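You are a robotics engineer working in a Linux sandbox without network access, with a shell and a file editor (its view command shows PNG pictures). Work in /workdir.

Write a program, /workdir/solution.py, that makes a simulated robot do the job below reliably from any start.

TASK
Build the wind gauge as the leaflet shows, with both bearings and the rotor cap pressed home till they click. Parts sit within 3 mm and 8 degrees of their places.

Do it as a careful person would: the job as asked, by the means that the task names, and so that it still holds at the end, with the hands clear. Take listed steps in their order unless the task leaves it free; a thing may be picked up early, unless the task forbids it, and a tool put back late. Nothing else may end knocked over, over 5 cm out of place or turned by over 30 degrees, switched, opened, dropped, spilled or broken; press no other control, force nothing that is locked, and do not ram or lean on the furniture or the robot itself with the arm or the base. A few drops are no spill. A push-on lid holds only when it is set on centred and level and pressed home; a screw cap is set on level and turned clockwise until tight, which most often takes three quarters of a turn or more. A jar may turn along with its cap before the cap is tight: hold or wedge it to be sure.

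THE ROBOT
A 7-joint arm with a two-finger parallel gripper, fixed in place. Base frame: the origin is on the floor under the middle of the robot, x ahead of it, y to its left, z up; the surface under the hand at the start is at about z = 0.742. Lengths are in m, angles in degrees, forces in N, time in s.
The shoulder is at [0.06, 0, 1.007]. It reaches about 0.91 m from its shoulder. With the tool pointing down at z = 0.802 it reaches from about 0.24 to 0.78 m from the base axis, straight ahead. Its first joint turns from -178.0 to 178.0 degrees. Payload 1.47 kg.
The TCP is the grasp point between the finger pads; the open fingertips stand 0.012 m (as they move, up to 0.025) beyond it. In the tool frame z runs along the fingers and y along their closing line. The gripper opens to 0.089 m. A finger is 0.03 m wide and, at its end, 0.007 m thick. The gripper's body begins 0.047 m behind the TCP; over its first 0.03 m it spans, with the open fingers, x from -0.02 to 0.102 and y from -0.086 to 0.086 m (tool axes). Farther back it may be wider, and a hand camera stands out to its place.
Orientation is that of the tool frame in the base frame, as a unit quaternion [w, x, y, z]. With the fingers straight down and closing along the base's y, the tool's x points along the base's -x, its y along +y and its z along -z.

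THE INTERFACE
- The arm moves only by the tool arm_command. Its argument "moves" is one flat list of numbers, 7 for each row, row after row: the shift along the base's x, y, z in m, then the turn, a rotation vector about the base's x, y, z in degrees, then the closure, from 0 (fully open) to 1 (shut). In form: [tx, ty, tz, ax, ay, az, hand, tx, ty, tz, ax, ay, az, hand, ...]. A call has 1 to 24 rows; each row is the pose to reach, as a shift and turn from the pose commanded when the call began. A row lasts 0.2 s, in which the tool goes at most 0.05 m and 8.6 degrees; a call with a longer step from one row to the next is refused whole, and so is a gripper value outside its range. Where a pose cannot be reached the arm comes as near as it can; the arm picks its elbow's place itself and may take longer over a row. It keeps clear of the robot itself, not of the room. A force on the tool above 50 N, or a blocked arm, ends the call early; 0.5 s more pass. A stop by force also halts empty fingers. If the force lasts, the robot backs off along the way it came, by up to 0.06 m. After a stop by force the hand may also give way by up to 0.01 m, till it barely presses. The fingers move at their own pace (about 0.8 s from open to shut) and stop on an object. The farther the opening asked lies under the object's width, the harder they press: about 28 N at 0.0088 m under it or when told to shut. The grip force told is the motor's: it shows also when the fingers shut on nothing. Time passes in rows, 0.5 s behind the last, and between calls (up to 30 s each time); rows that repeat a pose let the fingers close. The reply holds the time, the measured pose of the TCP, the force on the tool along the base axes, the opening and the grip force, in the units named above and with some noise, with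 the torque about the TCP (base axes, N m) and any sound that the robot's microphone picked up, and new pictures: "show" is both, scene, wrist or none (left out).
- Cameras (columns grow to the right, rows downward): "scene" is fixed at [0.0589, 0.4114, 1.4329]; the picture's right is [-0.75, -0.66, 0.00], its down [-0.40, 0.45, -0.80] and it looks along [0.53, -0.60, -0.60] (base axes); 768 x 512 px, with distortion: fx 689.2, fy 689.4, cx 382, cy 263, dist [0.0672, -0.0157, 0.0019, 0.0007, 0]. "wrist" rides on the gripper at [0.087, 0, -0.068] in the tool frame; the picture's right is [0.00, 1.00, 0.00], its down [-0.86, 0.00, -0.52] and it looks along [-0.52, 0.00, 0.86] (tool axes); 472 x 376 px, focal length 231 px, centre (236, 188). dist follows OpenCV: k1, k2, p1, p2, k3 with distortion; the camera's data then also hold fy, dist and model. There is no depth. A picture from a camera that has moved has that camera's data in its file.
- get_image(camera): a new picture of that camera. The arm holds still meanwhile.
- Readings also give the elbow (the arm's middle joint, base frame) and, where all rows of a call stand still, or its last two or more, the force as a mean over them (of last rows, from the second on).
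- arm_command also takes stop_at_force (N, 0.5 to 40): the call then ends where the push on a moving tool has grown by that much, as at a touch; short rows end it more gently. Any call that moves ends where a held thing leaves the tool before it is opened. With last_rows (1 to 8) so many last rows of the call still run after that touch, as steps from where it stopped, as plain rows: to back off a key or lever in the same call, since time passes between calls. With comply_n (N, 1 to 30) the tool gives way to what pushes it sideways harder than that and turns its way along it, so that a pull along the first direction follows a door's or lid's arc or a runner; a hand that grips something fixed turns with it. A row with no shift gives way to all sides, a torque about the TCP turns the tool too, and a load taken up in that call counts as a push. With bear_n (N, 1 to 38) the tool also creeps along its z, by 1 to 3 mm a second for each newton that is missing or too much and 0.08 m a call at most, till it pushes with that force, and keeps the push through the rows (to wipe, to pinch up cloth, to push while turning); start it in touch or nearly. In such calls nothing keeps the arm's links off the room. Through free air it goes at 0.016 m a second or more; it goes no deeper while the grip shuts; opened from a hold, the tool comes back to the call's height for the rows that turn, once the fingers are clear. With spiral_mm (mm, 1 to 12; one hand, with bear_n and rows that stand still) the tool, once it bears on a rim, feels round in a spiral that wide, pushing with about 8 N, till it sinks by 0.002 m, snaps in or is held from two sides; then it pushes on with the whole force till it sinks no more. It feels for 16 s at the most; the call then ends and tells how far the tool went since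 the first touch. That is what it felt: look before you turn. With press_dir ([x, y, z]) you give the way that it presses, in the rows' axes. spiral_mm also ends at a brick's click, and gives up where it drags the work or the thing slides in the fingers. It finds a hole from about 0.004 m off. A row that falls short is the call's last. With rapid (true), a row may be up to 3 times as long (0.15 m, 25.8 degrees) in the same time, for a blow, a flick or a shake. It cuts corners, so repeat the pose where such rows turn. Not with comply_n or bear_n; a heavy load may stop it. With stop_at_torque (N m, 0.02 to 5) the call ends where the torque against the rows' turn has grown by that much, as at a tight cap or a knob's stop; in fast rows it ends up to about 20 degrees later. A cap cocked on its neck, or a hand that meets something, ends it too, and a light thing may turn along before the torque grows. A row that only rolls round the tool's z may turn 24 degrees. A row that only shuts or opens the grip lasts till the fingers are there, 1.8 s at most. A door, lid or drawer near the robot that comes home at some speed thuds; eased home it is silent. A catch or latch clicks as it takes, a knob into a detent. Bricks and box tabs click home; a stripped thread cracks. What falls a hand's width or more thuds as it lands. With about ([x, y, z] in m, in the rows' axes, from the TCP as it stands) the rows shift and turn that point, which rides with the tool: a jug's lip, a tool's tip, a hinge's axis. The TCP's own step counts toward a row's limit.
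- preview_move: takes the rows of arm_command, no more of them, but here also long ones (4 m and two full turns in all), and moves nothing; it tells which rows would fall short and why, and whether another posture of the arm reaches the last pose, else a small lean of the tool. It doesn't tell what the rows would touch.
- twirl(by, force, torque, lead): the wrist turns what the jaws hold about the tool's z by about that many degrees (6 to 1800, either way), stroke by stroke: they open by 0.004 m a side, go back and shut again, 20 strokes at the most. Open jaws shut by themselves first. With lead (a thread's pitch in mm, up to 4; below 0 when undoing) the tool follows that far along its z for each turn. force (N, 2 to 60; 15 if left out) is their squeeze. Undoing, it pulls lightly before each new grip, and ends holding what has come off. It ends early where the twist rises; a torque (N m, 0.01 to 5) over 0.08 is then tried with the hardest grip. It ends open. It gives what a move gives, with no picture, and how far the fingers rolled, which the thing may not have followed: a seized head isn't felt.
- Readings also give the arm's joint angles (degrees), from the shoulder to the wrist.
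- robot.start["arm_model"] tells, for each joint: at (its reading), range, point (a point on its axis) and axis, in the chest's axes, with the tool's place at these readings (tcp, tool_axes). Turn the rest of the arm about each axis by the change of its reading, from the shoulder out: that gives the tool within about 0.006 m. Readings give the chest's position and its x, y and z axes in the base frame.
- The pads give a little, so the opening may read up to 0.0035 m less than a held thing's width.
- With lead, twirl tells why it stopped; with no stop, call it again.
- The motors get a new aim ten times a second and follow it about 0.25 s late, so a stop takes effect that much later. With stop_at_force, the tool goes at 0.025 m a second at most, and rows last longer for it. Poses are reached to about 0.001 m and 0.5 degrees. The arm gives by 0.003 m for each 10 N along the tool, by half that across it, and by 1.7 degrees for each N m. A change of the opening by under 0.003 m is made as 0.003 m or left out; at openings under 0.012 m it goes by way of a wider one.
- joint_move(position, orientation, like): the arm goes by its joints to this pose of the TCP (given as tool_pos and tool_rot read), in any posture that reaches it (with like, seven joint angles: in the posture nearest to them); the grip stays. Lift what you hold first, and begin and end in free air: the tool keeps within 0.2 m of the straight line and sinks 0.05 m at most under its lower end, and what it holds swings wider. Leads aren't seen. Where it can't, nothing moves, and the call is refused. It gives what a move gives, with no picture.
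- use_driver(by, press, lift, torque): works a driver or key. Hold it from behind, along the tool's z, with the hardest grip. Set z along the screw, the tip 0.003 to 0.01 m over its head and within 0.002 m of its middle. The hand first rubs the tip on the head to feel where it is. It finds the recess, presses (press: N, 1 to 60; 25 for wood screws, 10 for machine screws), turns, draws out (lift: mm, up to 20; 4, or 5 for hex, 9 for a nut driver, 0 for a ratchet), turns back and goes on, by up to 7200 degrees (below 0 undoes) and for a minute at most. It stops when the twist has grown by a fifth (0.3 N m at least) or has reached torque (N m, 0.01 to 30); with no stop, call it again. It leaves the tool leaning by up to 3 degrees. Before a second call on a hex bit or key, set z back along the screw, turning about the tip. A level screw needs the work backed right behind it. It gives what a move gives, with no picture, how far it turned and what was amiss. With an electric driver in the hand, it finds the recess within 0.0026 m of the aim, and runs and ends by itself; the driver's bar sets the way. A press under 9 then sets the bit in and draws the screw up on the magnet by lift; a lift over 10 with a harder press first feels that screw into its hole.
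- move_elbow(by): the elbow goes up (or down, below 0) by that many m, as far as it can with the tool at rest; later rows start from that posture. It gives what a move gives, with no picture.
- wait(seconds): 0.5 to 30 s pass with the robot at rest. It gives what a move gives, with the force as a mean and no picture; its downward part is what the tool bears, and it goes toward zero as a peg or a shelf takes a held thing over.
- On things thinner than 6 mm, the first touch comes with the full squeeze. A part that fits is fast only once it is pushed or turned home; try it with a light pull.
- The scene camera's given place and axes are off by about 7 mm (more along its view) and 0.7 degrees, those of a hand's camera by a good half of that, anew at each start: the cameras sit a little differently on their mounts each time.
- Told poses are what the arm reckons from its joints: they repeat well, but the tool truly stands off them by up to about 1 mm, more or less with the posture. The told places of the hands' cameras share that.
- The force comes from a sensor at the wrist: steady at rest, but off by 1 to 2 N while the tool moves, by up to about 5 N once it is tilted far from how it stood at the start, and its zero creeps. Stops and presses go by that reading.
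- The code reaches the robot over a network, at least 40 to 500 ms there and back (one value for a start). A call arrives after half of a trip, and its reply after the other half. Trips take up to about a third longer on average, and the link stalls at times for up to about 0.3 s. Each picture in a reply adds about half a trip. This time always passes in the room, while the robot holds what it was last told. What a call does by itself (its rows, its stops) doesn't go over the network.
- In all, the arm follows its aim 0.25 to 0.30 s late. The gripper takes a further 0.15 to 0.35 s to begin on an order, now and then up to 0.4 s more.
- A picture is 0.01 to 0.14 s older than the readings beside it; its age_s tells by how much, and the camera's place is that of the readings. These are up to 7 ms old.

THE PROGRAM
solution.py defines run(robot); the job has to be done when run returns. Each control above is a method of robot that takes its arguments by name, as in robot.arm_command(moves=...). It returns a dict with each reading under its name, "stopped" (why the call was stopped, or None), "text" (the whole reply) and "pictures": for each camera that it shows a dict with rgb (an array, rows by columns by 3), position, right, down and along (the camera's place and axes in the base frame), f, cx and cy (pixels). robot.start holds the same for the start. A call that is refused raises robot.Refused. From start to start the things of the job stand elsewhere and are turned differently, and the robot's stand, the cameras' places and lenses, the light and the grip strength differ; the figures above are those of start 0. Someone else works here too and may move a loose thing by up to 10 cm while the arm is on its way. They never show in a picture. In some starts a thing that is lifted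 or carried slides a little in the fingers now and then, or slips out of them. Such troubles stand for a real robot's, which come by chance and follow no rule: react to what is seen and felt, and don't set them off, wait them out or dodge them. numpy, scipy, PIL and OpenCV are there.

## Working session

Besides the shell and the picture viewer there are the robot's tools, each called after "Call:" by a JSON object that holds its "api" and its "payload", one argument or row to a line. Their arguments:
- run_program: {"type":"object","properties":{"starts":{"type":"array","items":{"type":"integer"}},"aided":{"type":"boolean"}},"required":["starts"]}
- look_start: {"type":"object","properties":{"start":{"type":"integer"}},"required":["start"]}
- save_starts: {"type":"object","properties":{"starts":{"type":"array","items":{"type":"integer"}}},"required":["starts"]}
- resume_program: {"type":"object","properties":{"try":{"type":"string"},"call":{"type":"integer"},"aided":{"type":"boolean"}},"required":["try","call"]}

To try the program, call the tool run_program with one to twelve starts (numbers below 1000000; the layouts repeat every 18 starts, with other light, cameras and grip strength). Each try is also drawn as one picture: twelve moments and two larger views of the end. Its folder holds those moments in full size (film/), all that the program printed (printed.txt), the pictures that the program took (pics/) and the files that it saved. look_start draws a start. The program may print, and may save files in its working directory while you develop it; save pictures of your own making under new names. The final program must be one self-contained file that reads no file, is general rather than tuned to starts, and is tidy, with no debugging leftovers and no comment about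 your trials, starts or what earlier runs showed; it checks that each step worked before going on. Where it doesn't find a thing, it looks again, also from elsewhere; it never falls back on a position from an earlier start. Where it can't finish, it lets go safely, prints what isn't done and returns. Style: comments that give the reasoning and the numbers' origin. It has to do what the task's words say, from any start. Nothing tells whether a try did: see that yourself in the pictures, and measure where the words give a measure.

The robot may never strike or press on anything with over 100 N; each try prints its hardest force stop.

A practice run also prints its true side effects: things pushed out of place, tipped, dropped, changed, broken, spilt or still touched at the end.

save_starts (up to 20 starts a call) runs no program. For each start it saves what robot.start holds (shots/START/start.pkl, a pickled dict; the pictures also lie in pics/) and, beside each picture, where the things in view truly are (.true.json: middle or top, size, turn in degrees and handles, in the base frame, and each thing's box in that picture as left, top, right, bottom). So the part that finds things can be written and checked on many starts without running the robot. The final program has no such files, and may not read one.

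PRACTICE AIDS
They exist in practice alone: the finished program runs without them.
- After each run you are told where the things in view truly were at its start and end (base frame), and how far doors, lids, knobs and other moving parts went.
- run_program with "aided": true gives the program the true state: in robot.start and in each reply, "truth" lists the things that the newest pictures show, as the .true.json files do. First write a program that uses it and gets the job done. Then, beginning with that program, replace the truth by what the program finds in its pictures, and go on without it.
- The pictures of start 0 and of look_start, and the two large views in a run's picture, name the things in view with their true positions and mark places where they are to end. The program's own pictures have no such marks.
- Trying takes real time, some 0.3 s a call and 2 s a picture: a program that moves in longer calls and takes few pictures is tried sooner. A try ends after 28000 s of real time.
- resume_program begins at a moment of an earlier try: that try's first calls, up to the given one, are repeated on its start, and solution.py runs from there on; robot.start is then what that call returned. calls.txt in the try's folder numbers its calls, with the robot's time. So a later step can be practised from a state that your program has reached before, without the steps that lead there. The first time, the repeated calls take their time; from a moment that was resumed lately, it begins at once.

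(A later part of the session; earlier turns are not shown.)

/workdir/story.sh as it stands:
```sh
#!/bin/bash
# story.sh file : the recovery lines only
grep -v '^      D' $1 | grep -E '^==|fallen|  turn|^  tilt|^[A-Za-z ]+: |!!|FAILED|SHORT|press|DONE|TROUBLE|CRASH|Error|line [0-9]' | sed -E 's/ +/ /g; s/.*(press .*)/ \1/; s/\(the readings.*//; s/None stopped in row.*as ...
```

Call:
{"api": "run_program", "payload": {
  "starts": [251,252,253],
  "aided": true
}}

```text
start 251: the program ran to its end; ended at 1911 s after 739 calls; force stops 0; side effects: none; picture: runs/037_start251/film.png
truly, at the start (base frame, m): wind gauge arm middle [0.656, -0.187, 0.788], turned -104.0 degrees; rotor hub middle [0.768, 0.167, 0.781], turned -104.0 degrees; wind scoop middle [0.778, 0.071, 0.767], turned -104.0 degrees; wind scoop middle [0.706, 0.089, 0.767], turned -104.0 degrees; wind scoop middle [0.633, 0.106, 0.767], turned -104.0 degrees; wind vane middle [0.618, -0.497, 0.774], turned -98.0 degrees; tail fin middle [0.547, -0.469, 0.781], turned -99.0 degrees; sealed bearing middle [0.48, -0.439, 0.753], turned -99.0 degrees; sealed bearing middle [0.469, -0.513, 0.753], turned -99.0 degrees; rotor cap middle [0.671, 0.191, 0.754], turned -104.0 degrees; vane parts tray middle [0.549, -0.49, 0.759], turned -99.0 degrees
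truly, at the end (base frame, m): wind gauge arm middle [0.656, -0.187, 0.788], turned -104.0 degrees; rotor hub middle [0.768, 0.167, 0.781], turned -104.0 degrees; wind scoop middle [0.778, 0.071, 0.767], turned -104.0 degrees; wind scoop middle [0.706, 0.089, 0.767], turned -104.0 degrees; wind scoop middle [0.633, 0.106, 0.767], turned -104.0 degrees; wind vane middle [0.593, -0.435, 0.759], turned -97.0 degrees; tail fin middle [0.542, -0.468, 0.781], turned -98.0 degrees; sealed bearing middle [0.63, -0.293, 0.836], turned -95.0 degrees; sealed bearing middle [0.466, -0.513, 0.753], turned -98.0 degrees; rotor cap middle [0.671, 0.191, 0.754], turned -104.0 degrees
                                                                                                                                                                                                                                                                                                                                                                                                                                                                                                                                                                                                                                                                                                                                                                                                                                                                                                                                                                                                                                                                                                                                                                                                                                                                                                                                                                                                                                                                                                                                                                                                                                                                                                                                                                                       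                                                                                                                                                                                                                                                                                                                                                                                                                                                                                                                                                                                                                                                                                                                                                                                                           .

start 252: the program ran to its end; ended at 608 s after 238 calls; force stops 0; side effects: none; picture: runs/037_start252/film.png
truly, at the start (base frame, m): wind gauge arm middle [0.643, -0.187, 0.786], turned -95.0 degrees; rotor hub middle [0.701, 0.179, 0.78], turned -95.0 degrees; wind scoop middle [0.726, 0.086, 0.765], turned -95.0 degrees; wind scoop middle [0.651, 0.093, 0.765], turned -95.0 degrees; wind scoop middle [0.576, 0.099, 0.765], turned -95.0 degrees; wind vane middle [0.629, -0.489, 0.772], turned -91.0 degrees; tail fin middle [0.554, -0.471, 0.78], turned -91.0 degrees; sealed bearing middle [0.485, -0.449, 0.751], turned -91.0 degrees; sealed bearing middle [0.484, -0.524, 0.751], turned -91.0 degrees; rotor cap middle [0.602, 0.188, 0.752], turned -95.0 degrees; rotor parts tray middle [0.645, 0.114, 0.757], turned -95.0 degrees
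truly, at the end (base frame, m): wind gauge arm middle [0.643, -0.187, 0.786], turned -95.0 degrees; rotor hub middle [0.701, 0.179, 0.78], turned -95.0 degrees; wind scoop middle [0.726, 0.086, 0.765], turned -95.0 degrees; wind scoop middle [0.651, 0.093, 0.765], turned -95.0 degrees; wind scoop middle [0.576, 0.099, 0.765], turned -95.0 degrees; wind vane middle [0.648, -0.396, 0.762], turned -104.0 degrees; tail fin middle [0.554, -0.47, 0.78], turned -91.0 degrees; sealed bearing middle [0.633, -0.296, 0.834], turned -86.0 degrees; sealed bearing middle [0.483, -0.524, 0.751], turned -91.0 degrees; rotor cap middle [0.602, 0.188, 0.752], turned -95.0 degrees
                                                                                                                                                                                                                                                                                                                                                                                                                                                                                                                                                                                                                                                                                                                                                                                                                                                                                                                                                                                                                                                                                                                                                                                                                                                                                                                                                                                                                                                                                                                                                                                                                                                                                                                                                                                              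                                                                                                                                                                                                                                                                                                                                                                                                                                                                                                                                                                                                                                                                                                                                                                                                    .

start 253: the program ran to its end; ended at 664 s after 300 calls; force stops 0; side effects: none; picture: runs/037_start253/film.png
truly, at the start (base frame, m): wind gauge arm middle [0.649, -0.178, 0.783], turned -98.0 degrees; rotor hub middle [0.723, 0.185, 0.776], turned -98.0 degrees; wind scoop middle [0.743, 0.091, 0.762], turned -98.0 degrees; wind scoop middle [0.669, 0.101, 0.762], turned -98.0 degrees; wind scoop middle [0.595, 0.111, 0.762], turned -98.0 degrees; wind vane middle [0.633, -0.457, 0.769], turned -90.0 degrees; tail fin middle [0.558, -0.439, 0.776], turned -91.0 degrees; sealed bearing middle [0.488, -0.418, 0.748], turned -91.0 degrees; sealed bearing middle [0.487, -0.493, 0.748], turned -91.0 degrees; rotor cap middle [0.624, 0.198, 0.749], turned -98.0 degrees
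truly, at the end (base frame, m): wind gauge arm middle [0.649, -0.178, 0.783], turned -98.0 degrees; rotor hub middle [0.723, 0.185, 0.776], turned -98.0 degrees; wind scoop middle [0.743, 0.091, 0.762], turned -98.0 degrees; wind scoop middle [0.669, 0.101, 0.762], turned -98.0 degrees; wind scoop middle [0.595, 0.111, 0.762], turned -98.0 degrees; wind vane middle [0.634, -0.29, 0.836], turned -98.0 degrees; tail fin middle [0.624, -0.361, 0.877], turned -98.0 degrees; sealed bearing middle [0.487, -0.418, 0.748], turned -90.0 degrees; sealed bearing middle [0.634, -0.287, 0.831], turned -83.0 degrees; rotor cap middle [0.624, 0.198, 0.749], turned -98.0 degrees
                                                                                                                                                                                                                                                                                                                                                                                                                                                                                                                                                                                                                                                                                                                                                                                                                                                                                                                                                                                                                                                                                                                                                                                                                                                                                                                                                                                                                                                                                                                                                                                                                                                                                                                                                                                             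                                                                                                                                                                                                                                                                                                                                                                                                                                                                                                                                                                                                                                                                                                                                                                                                     .
```

```bash
cd /workdir && for d in runs/037_*; do echo "#### $d"; ./story.sh $d/printed.txt 120 | cut -c1-700 | sed -n 2,5p;  grep -m1 "D wind vane" $d/printed.txt; grep -o "true up.*\|Stopped.*\|tip \[.*" $d/printed.txt | head -12 | tr '\n' '|'; done
```

```text
#### runs/037_start251
== vane 186.1|vane: SIMULATED DROP.| stand 0.77 4 [ 0.4 -0.4] f0.56, 0.32 T tilt 90 err [ 0.3 0.4 -0.9] -4.2| tilt 89 [0.271 0.007 0.015]| turn 55 13 [ 4. 0. -98.] [ 51. -16. 20.] 0| turn weight 0.91|vane: the wrist has bent the wrong way.| stand 0.78 4 [ 0.1 -0.2] f0.57, 0.29 f0.58, 0.16 T tilt 90 err [-0.1 0.3 -0. ] -5.7| tilt 92 [0.27 0.008 0.016]| turn 55 13 [ 5. -3. -98.] [ 50. -16. 20.] 0| turn weight 0.76|vane: the wrist has bent the wrong way.| stand 0.7 4 [ 0.4 -0.3] f0.51, 0.5 f0.58, 0.16 T tilt 90 err [-0.4 0.5 -0.2] -5.3| tilt 92 [0.27 0.006 0.015]| turn 53 13 [ 5. -2. -98.] [ 51. -16. 20.] 0| turn weight 0.59|vane: the wrist has bent the wrong way.| stand 0.77 4 [ 0.1 -0.1] f0.5
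      D wind vane [0.599, -0.437, 0.759] -98.0 90
tip [-21.6, -5.2, 2.7, 119.8, 0.3, 65.3, -103.8]|tip [-37.0, 16.3, -11.5, 112.5, 58.5, 100.0, -151.1]|tip [67.0, -87.3, -98.0, 170.1, -9.4, -62.3, -175.3]|tip [66.4, -54.2, -96.4, 117.1, 15.9, 70.1, -118.4]|tip [50.1, -13.1, -64.1, 118.9, -12.9, 67.3, -93.2]|tip [-22.4, -5.2, 3.6, 119.7, 0.0, 65.7, -103.9]|tip [-37.4, 16.1, -11.1, 112.6, 58.2, 99.9, -151.3]|tip [67.1, -86.9, -98.3, 170.3, -9.9, -62.8, -175.2]|tip [66.1, -54.5, -96.1, 117.2, 15.3, 70.3, -118.6]|tip [49.7, -13.0, -63.8, 119.0, -13.0, 67.6, -93.6]|tip [-22.5, -5.5, 3.6, 120.1, 0.5, 65.3, -104.0]|tip [-37.4, 16.2, -10.9, 112.5, 58.3, 100.0, -151.2]|#### runs/037_start252
== vane 167.4|vane: SIMULATED DROP.| stand 0.8 4 [ 0.4 -0.2] f0.37, 0.3 f0.61, 0.57 f0.45, 0.19 f0.29, 0.13 f0.19, 0.16 f0.71, 0.62 f0.56, 0.19 T tilt 98 er| tilt 100 [0.221 0.022 0.021]|Stopped: the fingers cannot get at the vane.|Not done: vane, fin.|DONE 607.9|
      D wind vane [0.648, -0.396, 0.762] -104.0 98
Stopped: the fingers cannot get at the vane.|#### runs/037_start253
== vane 163.6|vane: SIMULATED DROP.| stand 0.75 4 [ 0.3 -0.2] f0.33, 0.31 f0.67, 0.51 f0.64, 0.2 T tilt 94 err [ 0. -1. -1.1] -10.0| tilt 92 [ 0.188 -0.076 0.021]| turn 20 13 [ 1. 3. -67.] [49. 16. 12.] 0| turn weight 0.69
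== fin 564.6|DONE 664.4|
      D wind vane [0.543, -0.341, 0.757] -67.0 94
tip [4.3, -6.6, -23.7, 121.7, -3.0, 64.7, 76.8]|tip [-13.4, 20.1, -40.5, 112.9, 63.3, 107.0, 22.6]|tip [-6.1, -21.3, -29.5, 166.0, 144.9, 56.8, -80.4]|tip [-15.2, 16.9, -38.6, 111.9, 62.3, 107.7, 25.3]|tip [2.9, -7.7, -22.2, 118.1, -2.9, 69.2, 75.9]|true up vane 8.4 [0.75]|true up vane 0.3 [0.76]|
```

```bash
cd /workdir && wc -l src/*.py && cat src/f_job.py
```

```text
  201 src/a_geom.py
   57 src/b_shapes.py
  170 src/c_vision.py
  194 src/d_find.py
  152 src/e_arm.py
  926 src/f_job.py
   45 src/x_dbg.py
 1745 total


# ---------------------------------------------------------------- the job

MOST_STRETCH = 0.642  # leaves the elbow bent by about 16 degrees
SEEN = 0.5            # likeness from which a thing counts as found; real ones score 0.65 to 0.95
SHOWN = 0.4           # support from which a thing is where it is expected; chance edges give 0.3


class Kind:
    """What is known about one sort of thing; lengths are given in mm.

    spots: points that show its tone. period: the turn after which it looks the same again (0 if round).
    levels: heights over the table at which its origin may rest. width: between the fingers.
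    pinch: where the fingertips end on it. travel: how far it goes into its seat.
    top: for what has to be pressed home, the height of the face to press on.
    waist and rests: for a part that can be picked up again after a fall, the height of the middle of its
    rim or bar, and the tilts at which it can lie.
    """

    def __init__(self, name, shape, tone, spots, period, levels,
                 width=0, pinch=(0, 0, 0), travel=0, top=0, waist=0, rests=()):
        self.name, self.shape, self.tone, self.period, self.rests = name, shape, tone, period, rests
        self.spots, self.levels, self.pinch = np.array(spots) * MM, np.array(levels) * MM, np.array(pinch) * MM
        self.width, self.travel, self.top, self.waist = width * MM, travel * MM, top * MM, waist * MM

    def without_spin(self, doubt):
        """No picture tells a round thing's turn about its axis."""
        return (*doubt[:5], doubt[5] if self.period else 0)


WRIST = wrist_shape()
FLOORS = (4, 0, 13)  # a tray's floor, the table, the stand's plate
STAND = Kind('stand', stand_shape(), pale, [(x, 0, 62) for x in (0, -60, -30, 30, 60)], 180, [0])
BEARING = Kind('bearing', bearing_shape(), steel, [(0, 0, 14)], 0, FLOORS,
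               width=30, pinch=(0, 0, 6), travel=4, top=14, waist=7, rests=(0, 90, 180))
HUB = Kind('hub', hub_shape(), black, [(0, 0, 0), (18, 0, -4), (-9, 16, -4), (-9, -16, -4)], 120, [52],
           width=48, pinch=(0, 0, -19), travel=25, waist=-8, rests=(0, 55, 138))
SCOOP = Kind('scoop', scoop_shape(), black, [(45, 6, 5), (55, 12, 5), (66, 6, 5), (30, 0, 5), (0, 0, 5)], 360, [20],
             width=12, pinch=(17, 0, 2.5), travel=11.6)
CAP = Kind('cap', cap_shape(), orange, [(0, 0, 15)], 0, FLOORS,
           width=30, pinch=(0, 0, 3.5), travel=6.5, top=16, waist=7, rests=(0, 90, 180))
VANE = Kind('vane', vane_shape(), black, [(x, 0, 12) for x in (0, -40, -20, 20, 40, 60, 78)], 360, [35],
            width=24, pinch=(0, 0, 1.5), travel=25, waist=11.9, rests=(0, 90, 180, 270))
FIN = Kind('fin', fin_shape(), orange, [(14, 0, 25), (-10, 0, 7), (18, 0, 7), (18, 0, 48), (32, 0, 48)], 360, [16],
           width=3, pinch=(12, 0, 10), travel=9.5)


class Step:
    """One part's place: seat is its pose in its parent's frame once it is set in."""

    def __init__(self, name, kind, parent, seat):
        self.name, self.kind, self.parent, self.seat = name, kind, parent, seat


# The leaflet's steps 2 to 7. Bearings and cap stop 1 mm short of home until they are pressed.
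STEPS = [Step('rotor bearing', BEARING, 'stand', shift(-0.110, 0, 0.088)),
         Step('vane bearing', BEARING, 'stand', shift(0.110, 0, 0.088)),
         Step('hub', HUB, 'stand', shift(-0.110, 0, 0.1195)),
         Step('first scoop', SCOOP, 'hub', shift(0.0135)),
         Step('second scoop', SCOOP, 'hub', turn(z=-120) @ shift(0.0135)),
         Step('third scoop', SCOOP, 'hub', turn(z=120) @ shift(0.0135)),
         Step('cap', CAP, 'hub', shift(z=0.0115)),
         Step('vane', VANE, 'stand', shift(0.110, 0, 0.1030)),
         Step('fin', FIN, 'vane', shift(0.0623, 0, 0.0181))]
STEP_NAMED = {step.name: step for step in STEPS}

# Rounds of overview pictures, as (distance from the shoulder, azimuth) of the spot under the camera.
# They show 0.4 m to either side, so the hand can stay over the middle of the bench and away from the walls.
SWEEPS = [[(0.60, 25), (0.60, -8), (0.60, -40)],
          [(0.44, -45), (0.44, -8), (0.44, 30)],
          [(0.68, 18), (0.68, -14), (0.68, -33)]]


def within_reach(tool, limit=0.63):
    """The pose, drawn in toward the shoulder as far as the arm's length demands."""
    inward = unit((SHOULDER - tool[:3, 3]) * [1, 1, 0])
    for _ in range(200):
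        if stretch(tool) <= limit:
            break
        tool = shift(*2 * MM * inward) @ tool
    return tool


def at_height(tool, z):
    return shift(z=z - tool[2, 3]) @ tool


def ahead_of(tool):
    """The level direction from the fingers toward the camera."""
    return unit(tool[:3, 0] * [1, 1, 0])


def level(pose):
    return upright(pose[:3, 3], yaw_of(pose))


def lowest(shape, pose):
    return apply(pose, shape.corners())[:, 2].min()


def apart(a, b):
    """The distance between places as seen from above."""
    return np.linalg.norm((a - b)[..., :2], axis=-1)


def around(place, radius):
    return lambda places: apart(places, place) < radius


def pad_places(slant, *stances):
    """Places of the fingertips against a round part's middle that hold it well and stay 1.5 mm off the ground.

    The pads touch its rim along a line 12 mm long that slants against the fingers. Each stance is a lean
    and the height of the part's middle. Yields how many mm of that line a place misses, and the place.
    """
    line = np.arange(-5.5, 6)[:, None] * [np.sin(np.radians(slant)), -np.cos(np.radians(slant))]
    leans, heights = np.radians([lean for lean, _ in stances]), np.array([height for _, height in stances]) / MM
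    for across in (-10, -5, 0, 5, 10):
        room = np.min((heights - 1.5 + across * np.sin(leans) - 15 * np.abs(np.sin(leans))) / np.cos(leans))
        for deep in {min(room, 1), min(room, 6)}:
            missed = np.sum((np.abs(line[:, 0] - across) > 12.5) | (line[:, 1] > deep - 1))
            if missed <= 7:
                yield missed, shift(across * MM, 0, deep * MM)


def ways_to_lay(kind, pose):
    """Ways to take a round part at that pose and lay it down at the origin: upright, on its side or upside down.

    The fingers close level and across the part's axis, so a change of their lean tips the part. Between
    -30 and 60 degrees of lean the hand clears the table, which allows a quarter turn in one go.
    Yields how poor the hold is, the width gripped, and the tool's pose for taking and for laying down.
    """
    centre, tilt = apply(pose, kind.waist * UP), tilt_of(pose)
    above = centre[2] - lowest(kind.shape, pose)
    heights = {rest: -lowest(kind.shape, turn(y=rest) @ shift(z=-kind.waist)) for rest in kind.rests}
    toward, leans = np.degrees(np.arctan2(pose[1, 2], pose[0, 2])), range(-30, 71, 10)
    if abs(wrap(tilt, 90)) < 8:
        tilt = 90 * round(tilt / 90)
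    lies = [(toward, tilt), (toward + 180, -tilt)] if tilt % 180 else product(range(0, 360, 10), {tilt, -tilt})
    # The hub's rim stands so high that it can also be taken askew, which brings more of the table into reach.
    skews = (0, -20, 20, -40, 40) if kind is HUB and tilt % 180 else (0,)
    for (side, tipped), lean, rest, skew in product(lies, leans, heights, skews):
        new_lean = lean + tipped - np.copysign(rest, tipped)
        least, most = (0, 40) if kind is HUB and rest == 0 else (-30, 60)
        if least <= new_lean <= most:
            askew = shift(*centre) @ turn(*skew * pose[:3, 2]) @ tool_pose([0, 0, 0], side, lean)
            room = above - abs(askew[2, 1]) * (kind.width / 2 + 0.013)
            for missed, tips in pad_places(lean + tipped, (lean, room), (new_lean, heights[rest])):
                hold = tips @ shift(z=-finger_tip(kind.width))
                yield (missed + abs(tips[0, 3]) / (8 * MM) + abs(skew) / 10, kind.width,
                       askew @ hold, tool_pose(heights[rest] * UP, 180, new_lean) @ hold)
    if tilt == 90 and kind.top:  # it may have rolled against something, which leaves only its faces free
        for side, lean, across in product((toward + 90, toward - 90), leans, (-5, 0, 5)):
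            hold = shift(across * MM, 0, -finger_tip(kind.top))
            if across * lean >= 0 or abs(lean) < 40:
                yield (abs(across) / 8, kind.top,
                       tool_pose(centre, side, lean) @ hold, tool_pose(heights[90] * UP, 90) @ hold)


def ways_to_lay_vane(pose):
    """As ways_to_lay. From its back the vane is turned on its side by the shaft, and otherwise brought upright.

    For that the pads fit on its bar behind the nose or on the tail, best with the camera on the shaft's side.
    """
    shaft, bar = 0.0094, 0.013  # the bar is 12 mm square, and 14 mm high at the tail
    if tilt_of(pose) > 135:
        tips = shift(z=-finger_tip(shaft))
        for way in (-1, 1):  # the pads' corners stay 3 mm off the boss at first and off the table at last
            hold = shift(0, 0.004 * way, -0.0105) @ turn(x=30 * way) @ turn(z=90 * way) @ tips
            yield 0, shaft, pose @ hold, tool_pose(0.016 * UP, 180, 60) @ tips
    else:
        roll = 180 if tilt_of(pose) < 45 else np.copysign(90, pose[2, 1])
        for along, side, lean in product((-0.034, 0.060), (0, 180), (0, -12, 12, -24, 24)):
            tips = shift(along, 0, VANE.waist) @ turn(x=roll) @ shift(z=(4.5 - abs(lean) / 6) * MM)
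            hold = tips @ turn(z=side) @ turn(y=lean) @ shift(z=-finger_tip(bar))
            yield abs(along) / 0.01 + 10 * (inv(hold)[0, 3] < 0), bar, pose @ hold, hold


class Bench:
    """What is known of the table and of the gauge on it, and how to get about and look there."""

    def __init__(self, robot):
        self.arm = Arm(robot)
        self.mount = np.eye(4)  # the hand camera's true pose in the frame of its told one
        self.table = 0.742      # the task's figure, until the stand has been measured
        self.built = {}         # the stand and the parts on it, by name
        self.held = None        # the part that was gripped last
        self.overviews = []

    # ---- getting about

    def gauge_points(self):
        return np.vstack([apply(body.pose, np.vstack([body.shape.points, body.shape.corners()]))
                          for body in self.built.values()])

    def gauge_top(self):
        return self.gauge_points()[:, 2].max() if self.built else self.table

    def safe_height(self):
        """The TCP's height for crossing the bench. A part is carried low, 25 mm over the gauge."""
        if self.arm.holding is None:
            return max(self.gauge_top(), self.table + 0.14) + 0.05
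        return self.gauge_top() + 0.025 + self.arm.aim[2, 3] - lowest(self.held.shape, self.arm.aim @ self.held.pose)

    def clearance(self, shape, pose):
        """How far a shape at that pose stays from the gauge."""
        corners = apply(pose, shape.corners())
        return min(shape.distance(apply(inv(pose), self.gauge_points())),
                   *(body.shape.distance(apply(inv(body.pose), corners)) for body in self.built.values()))

    def on_bench(self, places):
        """Which places lie in the working area: a tray's width and a bit to either side of the stand."""
        x, y, _ = apply(inv(self.built['stand'].pose), places).T
        return (np.abs(x) < 0.52) & (np.abs(y + 0.1) < 0.35) & (apart(places, SHOULDER) < 0.92)

    def free_spot(self):
        """A pose on the bare table in front of the stand, clear of the rotor by half the hand's width."""
        return self.built['stand'].pose @ shift(y=-0.18)

    def rise(self, height):
        if self.arm.aim[2, 3] < height - 5 * MM:
            self.arm.travel(within_reach(at_height(self.arm.aim, height), MOST_STRETCH))

    def tip_hand(self, goal, height):
        """Change between a hanging and a level hand, over the free spot and by way of pointing to the left.

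        That puts the wrist joint 76 mm above the level hand. Tipped straight ahead, it would hang down to the table.
        """
        arm, place = self.arm, shift(*self.free_spot()[:2, 3], height)
        hanging = tool_pose([0, 0, 0], split_pose(goal if lies_level(goal) else arm.aim)[5])
        left = turn(*70 * unit((place[:3, 3] - SHOULDER) * [1, 1, 0])) @ hanging
        way = (hanging, left, shift(*-goal[:3, 3]) @ goal) if lies_level(goal) else (left, hanging)
        self.rise(height)
        for attitude in way:
            arm.travel(place @ attitude)
            print('  tip', arm.reply['joint angles'])  # DBG
        if arm.reply['joint angles'][5] < 10:
            raise Trouble('the wrist has bent the wrong way')

    def go_over(self, goal):
        """Rise, cross at a safe height and come down to the goal."""
        arm, height = self.arm, self.safe_height()
        swing = np.linalg.norm(rotvec(goal @ inv(arm.aim)))
        if apart(goal[:3, 3], arm.aim[:3, 3]) > 0.05 or swing > 20:
            self.rise(height)
            if lies_level(goal) != lies_level(arm.aim):
                self.tip_hand(goal, height + 0.08)
            if arm.twisted() and not lies_level(goal):
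                self.rise(height + 0.08)
                with suppress(Trouble):  # if that is refused, the straight way is still open
                    arm.swing_to(within_reach(at_height(goal, height + 0.08)))
            if goal[2, 3] < height - 5 * MM:
                arm.travel(within_reach(at_height(goal, height), MOST_STRETCH))
        arm.travel(goal)

    def viewpoint(self, target, distance, side=0.0, lean=31.0):
        """A pose that aims the camera at the target; side counts from the direction away from the robot.

        The camera is tipped by 31 degrees on the hand, so with that lean it looks straight down.
        """
        tool = tool_pose([0, 0, 0], bearing_of(target) + side, lean)
        return within_reach(shift(*(target - apply(tool @ self.arm.lens, [0, 0, distance]))) @ tool)

    def look_at(self, target, distance, side=0.0, lean=31.0):
        self.go_over(self.viewpoint(target, distance, side, lean))
        return self.arm.look()

    def look_twice(self, place):
        """Two views from either side of a place, so that heights show and nothing is seen only edge-on."""
        frame = upright([*place[:2], self.table], bearing_of(place))
        height = max(self.safe_height() - self.table, 0.19) + 0.10
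        return [self.look_at(apply(frame, [-0.09, y, 0]), height, lean=14) for y in (0.08, -0.08)]

    def look_closely(self, place):
        return [self.look_at(place, 0.19, side, lean) for side, lean in ((-60, 20), (0, 5))]

    def look_round(self, place):
        """Slanting views from four sides, so that some see past the gauge; the TCP stays 4 cm above that."""
        distance = (self.gauge_top() + 0.04 - self.arm.lens[2, 3] - place[2]) / self.arm.lens[2, 2]
        return [self.look_at(place, max(distance, 0.18), side, 0) for side in (-130, -45, 45, 130)]
< truncated lines 291-679 >
...s locate, but for a part that may lie at any tilt, and on the gauge as well as beside it."""
        gauge = cKDTree(self.gauge_points())
        tilts = [turn(x=angle) for angle in (0, 25, 52, 90, 135, 155, 180) if angle <= 90 or kind is not BEARING]
        # Table or tray, the stand's plate, arm and housings, a bearing, the rotor.
        floors = self.table + MM * np.array([2, 13, 62, 90, 101, 125])
        if kind is VANE:  # too long to stay on the gauge; on its shaft or its back it tips toward either end
            tilts = [turn(x=roll) for roll in kind.rests] + [turn(y=pitch) for pitch in (-16, 16, 167, 193)]
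            floors = floors[:1] + 3 * MM
        rests = [shift(z=floor - lowest(kind.shape, tilt)) @ tilt
                 for tilt in tilts for floor in floors[floors < self.gauge_top()]]

        def possible(places):
            borne = (places[:, 2] < self.table + 0.05) | (gauge.query(places, distance_upper_bound=0.03)[0] < 0.03)
            return wanted(places) & borne

        others = self.places[kind] + [body.middle() for body in self.built.values() if body.shape is kind.shape]
        found, doubt = [], (3, 3, 3, 8, 8, 8)
        for score, body in locate(kind, rests, views, self.mount, possible, self.built.values(), doubt, hints):
            shown = max(len(visible_edges(body, view, self.mount)[0]) for view in views) / len(kind.shape.points)
            if shown > 0.35 and all(np.linalg.norm(body.middle() - other) > 0.01 for other in others):
                if kind.tone is black:  # it may lie among dark things, so its tone counts for less than its edges
                    score = np.cbrt(score * support(body, views, self.mount, self.built.values()) ** 2)
                found.append((score, body))
        print('  fallen', sorted([round(s, 2) for s, _ in found])[:-5:-1], end='')  # DBG
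        return sorted(found, key=lambda pair: -pair[0])

    def find_fallen(self, kind, place):
        """The part and views of it: first where it was last, then all over, then under the gauge's ends."""
        if np.linalg.norm(self.gauge_points() - place, axis=1).min() > 0.02:
            place = np.array([*place[:2], self.table])
        ends = [apply(self.built['stand'].pose, [x, 0, 0]) for x in (-0.09, 0.09)]
        searches = [(self.look_round, spot, around(spot, 0.2)) for spot in (place, *ends)]
        searches[1:1] = [(self.survey, sweep, self.on_bench) for sweep in SWEEPS]
        for look, where, wanted in searches:
            views = look(where)
            if where is place:
                self.refit_gauge(views, 'stand')
            likely = [pair for pair in self.locate_fallen(kind, views, wanted) if pair[0] > SHOWN]
            for score, part in sorted(likely, key=lambda pair: apart(pair[1].middle(), place) - pair[0])[:3]:
                close = views
                if where is not place or np.linalg.norm(part.middle() - place) > 0.05:
                    close = self.look_round(part.middle())
                    hints = [part.pose @ turn(x=roll) for roll in (0, -20, 20, 90, 180, 270)]
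                    found = self.locate_fallen(kind, close, around(part.middle(), 0.04), hints)
                    score, part = found[0] if found else (0, None)
                if score > (SHOWN if part and np.linalg.norm(part.middle() - place) < 0.01 else SEEN):
                    truth(self.arm, kind.name, part.pose); print('  tilt', round(tilt_of(part.pose)), apply(inv(self.built['stand'].pose), part.middle()).round(3))  # DBG
                    return part, close
        raise Hopeless(f'the {kind.name} was not found again')

    def on_free_spot(self, part):
        return apart(part.middle(), self.free_spot()[:3, 3]) < 0.05

    def plan_turn(self, kind, part, views, blocked):
        """The width and the tool's pose for taking a fallen part, and its pose once laid on the free spot."""
        spot, floor = self.free_spot(), lowest(kind.shape, part.pose)
        share, choices = clutter(part, views, self.mount), []
        for poor, width, grasp, end in ways_to_lay_vane(part.pose) if kind is VANE else ways_to_lay(kind, part.pose):
            laid = spot @ end @ inv(grasp) @ part.pose
            side, lean = split_pose(grasp)[5], 180 - tilt_of(grasp)
            swing = side - bearing_of(grasp[:3, 3])
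            if self.on_free_spot(part):
                cost = tilt_of(laid) + abs(swing - 90) / 10  # in the open; a sideways lean suits the wrist best
            else:
                x, y, _ = apply(grasp, finger_tip(width) * UP)
                crowded = share(upright([x, y, floor + 4 * MM], side), width)
                cost = tilt_of(laid) / 9 + lean / 2 + abs(swing) / 30 + 600 * crowded
            cost += 2 * poor + sum(50 * (grasp[:3, 1] @ pose[:3, 1]) ** 8 for pose in blocked)
            cost += sum(50 * np.exp(-np.linalg.norm(rotvec(grasp @ inv(pose))) / 20) for pose in blocked)
            if abs(swing) < 155 and (lean < 65 or abs(swing) > 45):  # a flat hand straight ahead hangs the wrist low
                choices.append((cost, width, grasp, laid))
        hands = {width: hand_shape(width + 0.012) for width in {choice[1] for choice in choices}}
        for cost, width, grasp, laid in sorted(choices, key=lambda choice: choice[0]):
            way = [shift(z=up) @ grasp @ shift(z=-back)
                   for back, up in ((0, 0), (0.02, 0), (0.045, 0), (0.07, 0), (0.07, 0.03), (0.07, 0.06))]
            if (all(stretch(tool) < MOST_STRETCH for tool in way[:4])
                    and all(self.clearance(hands[width], tool) > 2 * MM for tool in way)
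                    and all(self.clearance(WRIST, tool) > 6 * MM for tool in way)
                    and all(self.clearance(kind.shape, tool @ inv(grasp) @ part.pose) > 0 for tool in way[1:])):
                print('  turn', round(cost), round(width * 1000), split_pose(grasp)[3:].round(), (apply(inv(grasp), part.middle()) / MM).round(), round(tilt_of(laid)))  # DBG
                return width, grasp, laid
        raise Hopeless(f'the fingers cannot get at the {kind.name}')

    def take_fallen(self, kind, part, width, grasp):
        """Go in and out along the fingers, since the part may lie under the gauge."""
        arm, held, back = self.arm, inv(grasp) @ part.pose, grasp @ shift(z=-0.07)
        arm.grip(width + 0.012)
        self.go_over(within_reach(at_height(back, max(back[2, 3], self.safe_height())), MOST_STRETCH))
        arm.travel(back, stop_at_force=8)
        try:
            arm.travel(grasp @ shift(z=-0.03), stop_at_force=6)
            fit([(part, (1, 1, 0.3, 0, 0, 0))], [arm.look()], self.mount, self.built.values(), reaches=(3, 2, 2, 1.5))
            truth(arm, kind.name, part.pose)  # DBG
            arm.rest(3)
            grasp, free = part.pose @ inv(held), arm.force
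            if arm.move(grasp, stop_at_force=4):  # a tray's rim leaves just enough of a flat part to hold
                if apply(inv(arm.tool) @ part.pose, kind.waist * UP)[2] > finger_tip(width) + 4.5 * MM:
                    raise Trouble('something is in the way of the fingers')
                arm.nudge(-1.5 * MM * grasp[:3, 2])
            self.close_on(kind, part.pose, width)
            arm.nudge(-0.01 * grasp[:3, 2])
            print('  turn weight', (free - arm.force)[2].round(2))  # DBG
            if (free - arm.force)[2] > 1.6:  # a part weighs under 0.5 N, a tray 2.5 N
                arm.nudge(0.01 * grasp[:3, 2])
                arm.grip(width + 0.012)
                raise Trouble('something else was caught in the fingers too')
        finally:
            arm.travel(back, step=0.008)

    def recover(self, kind, place, up):
        """Stand a fallen part upright on the free spot, turning it over as often as it takes.

        A bearing's faces look alike, so up tells which way its upper face is taken to point.
        Hub and vane cannot stand on their shafts, so they stay in the hand.
        """
        blocked, before = [], place  # the grasps that failed where the part lay before
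        for _ in range(14):
            part, views = self.find_fallen(kind, place)
            if kind is BEARING and part.pose[:3, 2] @ up < 0:
                part.pose = part.pose @ shift(z=kind.top) @ turn(x=180)
            if kind is HUB:
                spun = [part.pose @ turn(z=spin) for spin in range(0, kind.period, 6)]
                fit_best(part, spun, (1, 1, 1, 3, 3, 5), views, self.mount, self.built.values())
            in_holder = kind is VANE and tilt_of(part.pose) < 3
            if in_holder or (kind.top and tilt_of(part.pose) < 15 and self.on_free_spot(part)):
                self.places[kind].insert(0, part.middle())
                return
            if np.linalg.norm(part.middle() - before) > 0.01:
                blocked = []
            if len(blocked) == 8:
                break
            width, grasp, laid = self.plan_turn(kind, part, views, blocked)
            blocked.append(grasp)
            self.arm.last_held = before = part.middle()
            try:
                self.take_fallen(kind, part, width, grasp)
                blocked, up = [], UP  # should it fall now, either face may end up on top
                if kind in (HUB, VANE) and tilt_of(laid) < 15:
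                    return
                self.set_down(kind, laid)
                up = laid[:3, 2]
            except Trouble as trouble:
                print(f'Picking up the {kind.name}: {trouble}.')
            self.let_go(kind)
            place = self.arm.last_held
        raise Hopeless(f'the {kind.name} could not be stood upright')

    def place_sideways(self, step):
        """Set in a vane that was taken off its side, and so is held from above and below.

        The level hand has to come from the robot. Hence the vane goes in askew or reversed, and is then turned round.
        """
        x, y, _ = self.seated(step, self.held.pose)[0][:3, 2]
        # 22 degrees off the line from the shoulder keep the rolled-over forearm 30 degrees from its stop.
        heading = bearing_of(apply(self.built[step.parent].pose, step.seat[:3, 3])) + 22
        askew = Step(step.name, VANE, step.parent, step.seat @ turn(z=heading - np.degrees(np.arctan2(y, x))))
        self.place(askew)
        self.let_go(VANE)
        if self.inspect(askew):
            self.true_up(step, step)

    # ---- the steps

    def do(self, step):
        """Set the step's part in, see that it sits, and press it home if it has to click."""
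        arm, kind = self.arm, step.kind
        arm.sounds = []
        astray, up = None, UP  # astray: about where the part has come to lie, anyhow
        for attempt in range(8):
            try:
                if astray is not None:
                    self.recover(kind, astray, up)
                    astray = None
                if arm.holding is None:
                    arm.last_held = None
                    self.pick(step)
                if kind is VANE and abs(self.held.pose[1, 2]) > 0.7:
                    self.place_sideways(step)
                else:
                    self.place(step)
            except Trouble as trouble:
                print(f'{step.name}: {trouble}.')
                dump(self)  # DBG
                self.let_go(kind)
            if arm.last_held is None:
                if kind.rests and attempt > 0 and astray is None:
                    astray, self.places[kind] = [*self.places[kind], self.free_spot()[:3, 3]][0], []
            elif not self.inspect(step):
                if kind.rests:
                    astray, up = arm.last_held, UP
                else:
                    self.places[kind].insert(0, arm.last_held)
            elif not kind.top or self.press(step) or self.press(step):
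                arm.grip(FULL_WIDTH)
                return
            else:  # a bearing that lies upside down does not click
                print(f'{step.name}: no click, so it is taken out again.')
                arm.grip(FULL_WIDTH)
                astray, up = self.built.pop(step.name).middle(), -UP
        raise Hopeless(f'the {step.name} could not be set in')

    def true_up(self, step, handle):
        """Rotor and vane spin freely. Turn one by the handle step's part if it is not as the leaflet shows."""
        for _ in range(8):
            views = self.look_closely(self.family(step.name)[-1].middle())
            if not self.refit_gauge(views, 'stand'):
                self.find_gauge_again()
                continue
            self.respin(step.name, views)
            pose = self.built[step.name].pose
            # A reversed vane is turned clockwise, so that the camera passes on the side away from the robot.
            off = wrap(yaw_of(self.built['stand'].pose) - yaw_of(pose), step.kind.period)
            off -= 360 * (off > 130)
            print('  true up', step.name, round(off, 1), [round(support(b, views, self.mount, self.built.values()), 2) for b in self.family(step.name)])  # DBG
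            if abs(off) < 4.5:  # the task allows 8 degrees, and the parts on it have some play
                return views
            part = self.built[handle.name]
            tool = level(part.pose) @ self.plan_grasp(handle, part, views)
            self.arm.grip(handle.kind.width + 0.018)
            self.go_over(within_reach(shift(z=0.07) @ tool, MOST_STRETCH))
            self.arm.travel(tool, stop_at_force=6)
            self.arm.grip(0)
            axle, off = shift(*pose[:3, 3]), np.clip(off, -40, 40)
            self.arm.send([axle @ turn(z=angle) @ inv(axle) @ tool for angle in np.linspace(0, off, 12)])
            self.note_pose(step.name, pose @ turn(z=off))
            self.let_go(handle.kind)
        raise Trouble(f'the {step.name} could not be turned into line')

    def build(self):
        self.find_stand()
        for step in STEPS:
            print('==', step.name, self.arm.reply['clock'])  # DBG
            self.do(step)
            self.done.append(step)
        for name, handle in (('hub', 'cap'), ('vane', 'vane')):
            views = self.true_up(STEP_NAMED[name], STEP_NAMED[handle])
            for step in STEPS:
                if step.parent == name and not self.sits(step, views) and not self.inspect(step):
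                    self.done.remove(step)

    def withdraw(self):
        """Leave the hand empty, open and well clear, over the bare table."""
        waiting = [step.kind for step in STEPS if step not in self.done]
        self.let_go(waiting[0] if waiting else FIN)
        if self.built:
            self.go_over(self.viewpoint(self.free_spot()[:3, 3], 0.44, lean=28))


def run(robot):
    builder = Builder(robot)
    for stage in (builder.build, builder.withdraw):
        try:
            stage()
        except (Trouble, Hopeless) as trouble:
            print(f'Stopped: {trouble}.')
    undone = [step.name for step in STEPS if step not in builder.done]
    print(f'Not done: {", ".join(undone)}.' if undone else 'All parts of the wind gauge are in place.')
```

```bash
cd /workdir && sed -n 288,500p src/f_job.py
```

```text
        return self.overviews

    # ---- the stand

    def find_stand(self):
        self.arm.grip(FULL_WIDTH)
        self.arm.swing_to(self.viewpoint(self.spot_on_table(*SWEEPS[0][0]), 0.42, lean=28))
        for sweep in SWEEPS:
            self.survey(sweep)
            found = []
            for view in self.overviews:  # one by one, since they do not agree before the camera is calibrated
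                for pose in search(STAND, [shift(z=self.table)], view, self.mount, around(SHOULDER, 0.9), 3, 6):
                    stand = Body(STAND.shape, pose)
                    fit([(stand, (8, 8, 15, 0, 0, 4))], [view], self.mount, reaches=(6, 5, 4, 3, 3, 2, 2))
                    shown = len(visible_edges(stand, view, self.mount)[0]) / len(STAND.shape.points)
                    found.append((support(stand, [view], self.mount) * min(shown / 0.4, 1), stand))
            print('stand', [round(s, 2) for s, _ in found])  # DBG
            for score, stand in sorted(found, key=lambda pair: -pair[0])[:1]:
                # The SPEED end is the left one for someone who faces the leaflet from the robot's side.
                if wrap(yaw_of(stand.pose) - bearing_of(stand.pose[:3, 3])) > 0:
                    stand.pose = stand.pose @ turn(z=180)
                if score > SEEN and self.calibrate(stand.pose):
                    return
        raise Trouble('the stand was not found')

    def calibrate(self, rough):
        """Views of the stand from all round give its pose and the camera's true place on the hand."""
        spots = [(0, 0.25, 0, 25), (-0.08, 0.18, 80, 0), (-0.08, 0.19, 150, -20), (0.08, 0.18, 0, 0),
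                 (0.08, 0.18, -80, 10), (0.06, 0.19, -150, -15), (0, 0.24, -70, 45)]
        taken = [(abs(side), self.look_at(apply(rough, [x, 0, 0.092]), distance, side, lean))
                 for x, distance, side, lean in spots]
        views = [view for _, view in sorted(taken, key=lambda pair: pair[0])]
        for guess in ((0, 0), (0.009, 0), (-0.009, 0), (0, 0.009), (0, -0.009)):
            stand, mount = Body(STAND.shape, rough), shift(*guess)
            free = [(stand, (10, 10, 10, 0, 0, 5))]
            fit(free, views[:1], mount, reaches=(12, 8, 6, 4, 3))
            for count in range(2, len(views) + 1):  # like views first: they disagree least while the mount is off
                mount = fit(free, views[:count], mount, reaches=(12, 8, 5, 3), mount_doubt=(3, 3, 3, 0.15, 0.15, 0.15))
            mount = fit(free, views, mount, mount_doubt=(5, 5, 5, 0.6, 0.6, 0.6))
            scores = [support(stand, [view], mount) for view in views]
            print('mount', show(mount), 'stand', show(stand.pose), np.round(scores, 2)); truth(self.arm, 'arm', stand.pose)  # DBG
            if min(scores) > max(SHOWN, 0.55 * max(scores)):
                self.mount, self.table, self.built['stand'] = mount, stand.pose[2, 3], stand
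                return True
        return False

    def family(self, name):
        """A built thing and all that sits on it."""
        children = [step.name for step in STEPS if step.parent == name and step.name in self.built]
        return [self.built[name], *(body for child in children for body in self.family(child))]

    def note_pose(self, name, pose):
        change = pose @ inv(self.built[name].pose)
        for body in self.family(name):
            body.pose = change @ body.pose

    def refit(self, name, doubt, views, extra=()):
        """Measure a built thing anew; returns how well it shows in the last view that has enough of it in sight."""
        body = Body(self.built[name].shape, self.built[name].pose)
        scene = [*extra, *(other for other in self.built.values() if other is not self.built[name])]
        telling = [view for view in views if len(visible_edges(body, view, self.mount, scene)[0]) > 100]
        fit([(body, doubt)], views, self.mount, scene)
        score = support(body, telling[-1:] or views, self.mount, scene)
        print('  ', name, round(score, 2), len(telling), ((body.pose - self.built[name].pose)[:2, 3] / MM).round(1), end='')  # DBG
        if score > SHOWN and telling:
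            self.note_pose(name, body.pose)
        return score

    def refit_gauge(self, views, name, extra=()):
        """Measure the stand and then the named thing on it; False if that is not where it was."""
        score = self.refit('stand', (3, 3, 0.3, 0, 0, 2), views, extra)
        if name != 'stand':
            score = self.refit(name, (1.5, 1.5, 0.3, 2, 2, 5), views, extra)
        return score > SHOWN

    def find_gauge_again(self):
        """The stand is loose and may have been moved, and rotor and vane may have spun on it."""
        before = self.built['stand'].pose
        views = self.look_twice(before[:3, 3])
        found = locate(STAND, [shift(z=self.table)], views, self.mount, around(before[:3, 3], 0.2))
        if not found or found[0][0] < SHOWN:
            raise Trouble('the stand is no longer to be seen')
        pose = level(found[0][1].pose)
        self.note_pose('stand', pose @ turn(z=180 * (abs(yaw_of(pose @ inv(before))) > 90)))
        for name in {'hub', 'vane'} & set(self.built):
            self.respin(name, views)

    def respin(self, name, views):
        """Find the turn of the hub or the vane in its bearing; what sits on it shows that best."""
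        pose, period = self.built[name].pose, STEP_NAMED[name].kind.period
        whole = Body(Shape(), pose)
        for body in self.family(name):
            whole.shape.include(body.shape, inv(pose) @ body.pose)
        starts = [pose @ turn(z=spin) for spin in np.arange(-period / 2, period / 2, 3)]
        fit_best(whole, starts, (1.5, 1.5, 0.3, 2, 2, 5), views, self.mount, ())
        self.note_pose(name, whole.pose)
        print('  respin', name, round(yaw_of(whole.pose @ inv(pose)), 1), round(support(whole, views, self.mount), 2))  # DBG


class Builder(Bench):
    def __init__(self, robot):
        super().__init__(robot)
        self.places = {}        # for each kind, where loose ones were seen
        self.taken_from = None  # the held part's pose before it was lifted
        self.done = []

    # ---- taking a part

    def locate(self, kind, views, wanted):
        rests = [shift(z=self.table + height) for height in kind.levels]
        return locate(kind, rests, views, self.mount, wanted, self.built.values())

    def find(self, kind):
        """A loose part of that kind and the views that show it: first where one was seen, then all over."""
        for sweep in (None, *SWEEPS):
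            if sweep:
                self.survey(sweep)
            if sweep or kind not in self.places:
                found = self.locate(kind, self.overviews, self.on_bench)[:4]
                print('  places', [round(s, 2) for s, _ in found])  # DBG
                # Of like parts the farthest comes first: it needs a lean that only the first seats allow.
                order = [(score < 0.8 * found[0][0], -np.hypot(*body.middle()[:2]), tuple(body.middle()))
                         for score, body in found if score > 0.35]
                self.places[kind] = [np.array(place) for _, _, place in sorted(order)]
            while self.places[kind]:
                place = self.places[kind].pop(0)
                views = self.look_twice(place)
                found = self.locate(kind, views, around(place, 0.16))
                print('  found', [round(s, 2) for s, _ in found[:5]], end='')  # DBG
                parts = [body for score, body in found if score > max(SEEN, 0.7 * found[0][0])]
                if parts:
                    parts.sort(key=lambda body: -np.hypot(*body.middle()[:2]))
                    self.places[kind][:0] = [body.middle() for body in parts]
                    return min(parts, key=lambda body: apart(body.middle(), place)), views
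        raise (Trouble if kind.rests else Hopeless)(f'no upright {kind.name} was found')

    def seated(self, step, held):
        """The tool's pose with the part, held as given, in its seat; and the way out of the seat."""
        seat = self.built[step.parent].pose @ step.seat
        spare = bearing_of(seat[:3, 3]) - split_pose(seat @ inv(held))[5]  # the turn that would face the camera outward
        if step.kind.period:
            spare -= wrap(spare, step.kind.period)
        return seat @ turn(z=spare) @ inv(held), seat[:3, 2]

    def plan_grasp(self, step, part, views):
        """The tool's pose in the part's frame: as upright as the arm's reach allows, here and at the seat."""
        kind = step.kind
        if kind is SCOOP:
            choices = [(abs(lean), 180, lean) for lean in range(-39, 40, 3)]
        elif kind is FIN:
            choices = [(abs(lean + 6), 180, lean) for lean in range(-24, 13, 3)]
            choices += [(20 + abs(lean), 0, lean) for lean in range(-12, 40, 3)]
        elif kind is VANE:
            choices = [(lean + side ** 2 / 4, side, lean) for lean in range(0, 52, 3) for side in (0, 6, 12, 22)]
        else:
            share, choices = clutter(part, views, self.mount), []
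            for off in (0,) if kind is HUB else range(-90, 91, 15):
                side = bearing_of(part.pose[:3, 3]) + off - yaw_of(part.pose)
                cost = abs(off) / 10 + 600 * share(level(part.pose) @ upright(4 * MM * UP, side))
                choices += [(cost + abs(lean - 9 * (kind is HUB)), side, lean) for lean in range(0, 43, 3)]
        for _, side, lean in sorted(choices):
            # A leaning pad's corner dips, and on the vane's boss that corner has to stay near the middle.
            dip = 0.013 * abs(np.sin(np.radians(lean)))
            pinch = kind.pinch + apply(turn(z=side), [dip * (kind is VANE), 0, dip])
            grasp = tool_pose(pinch, side, lean) @ shift(z=-finger_tip(kind.width))
            ends = level(part.pose) @ grasp, self.seated(step, inv(grasp))[0]
            if any(stretch(shift(z=z) @ tool) > MOST_STRETCH for tool in ends for z in (0, 0.04)):
                continue
            if min(self.clearance(WRIST, tool) for tool in ends) > 13 * MM:
                print('  grasp', round(side), lean, [round(stretch(e), 3) for e in ends], [round(self.clearance(WRIST, e), 3) for e in ends])  # DBG
                return grasp
        raise Trouble(f'the {kind.name} is out of reach')

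    def close_on(self, kind, pose, width):
        """Shut the fingers on a part at that pose, and check by their opening that they have it."""
        arm = self.arm
        arm.grip(0)
        if abs(arm.width - width + 0.5 * MM) > 2 * MM:
            arm.grip(max(arm.width + 4 * MM, width + 0.012))
            raise Trouble(f'the fingers did not close on the {kind.name}')
        arm.holding, self.taken_from = arm.width, pose
        held = inv(arm.tool) @ pose
        self.held = Body(kind.shape, shift(y=-apply(held, kind.waist * UP)[1]) @ held, held=True)  # they centre it
        emptied = Body(kind.shape, pose).middle()
        self.places[kind] = [place for place in self.places[kind] if apart(place, emptied) > 0.03]
        inhand(self, kind, self.held, arm.look(), 'grip')  # DBG

    def pick(self, step):
        """Find a part for this step and grip it."""
        arm, kind = self.arm, step.kind
        part, views = self.find(kind)
        truth(arm, kind.name, part.pose)  # DBG
        grasp = self.plan_grasp(step, part, views)
        self.go_over(within_reach(shift(z=0.07) @ level(part.pose) @ grasp, MOST_STRETCH))
        arm.grip(kind.width + 0.018)
        free = np.multiply((1, 1, 2), kind.period > 0)
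        for heights in ((0.03, 0), (0,)):  # it may be moved until the last moment, so look before each move
            views.append(arm.look())
            fit([(part, (1.5, 1.5, 0.1, *free))], views[-1:], self.mount)
            if likeness(kind, part, views[-1:], self.mount) < 0.3:
                raise Trouble(f'the {kind.name} is not where it was')
            fit([(part, (1.5, 1.5, 1.5, *free))], views, self.mount)  # only several views tell its height
            fit([(part, (1.5, 1.5, 0.1, *free))], views[-1:], self.mount, reaches=(3, 2, 2, 1.5))
            print('  near', round(likeness(kind, part, views[-1:], self.mount), 2), end=''); truth(arm, kind.name, part.pose)  # DBG
            for height in heights:
                arm.travel(shift(z=height) @ level(part.pose) @ grasp, stop_at_force=6)
        arm.trim(level(part.pose) @ grasp, 0.4 * MM, 3)
        if kind is VANE and grasp[0, 1] > np.sin(np.radians(15)):
            # So far askew the pads meet the bar and hold badly. Turn the vane in its holder and begin again.
            arm.grip(0)
            arm.travel(level(part.pose) @ turn(z=12) @ grasp, swing=2)
            self.let_go(kind)
            self.pick(step)
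```

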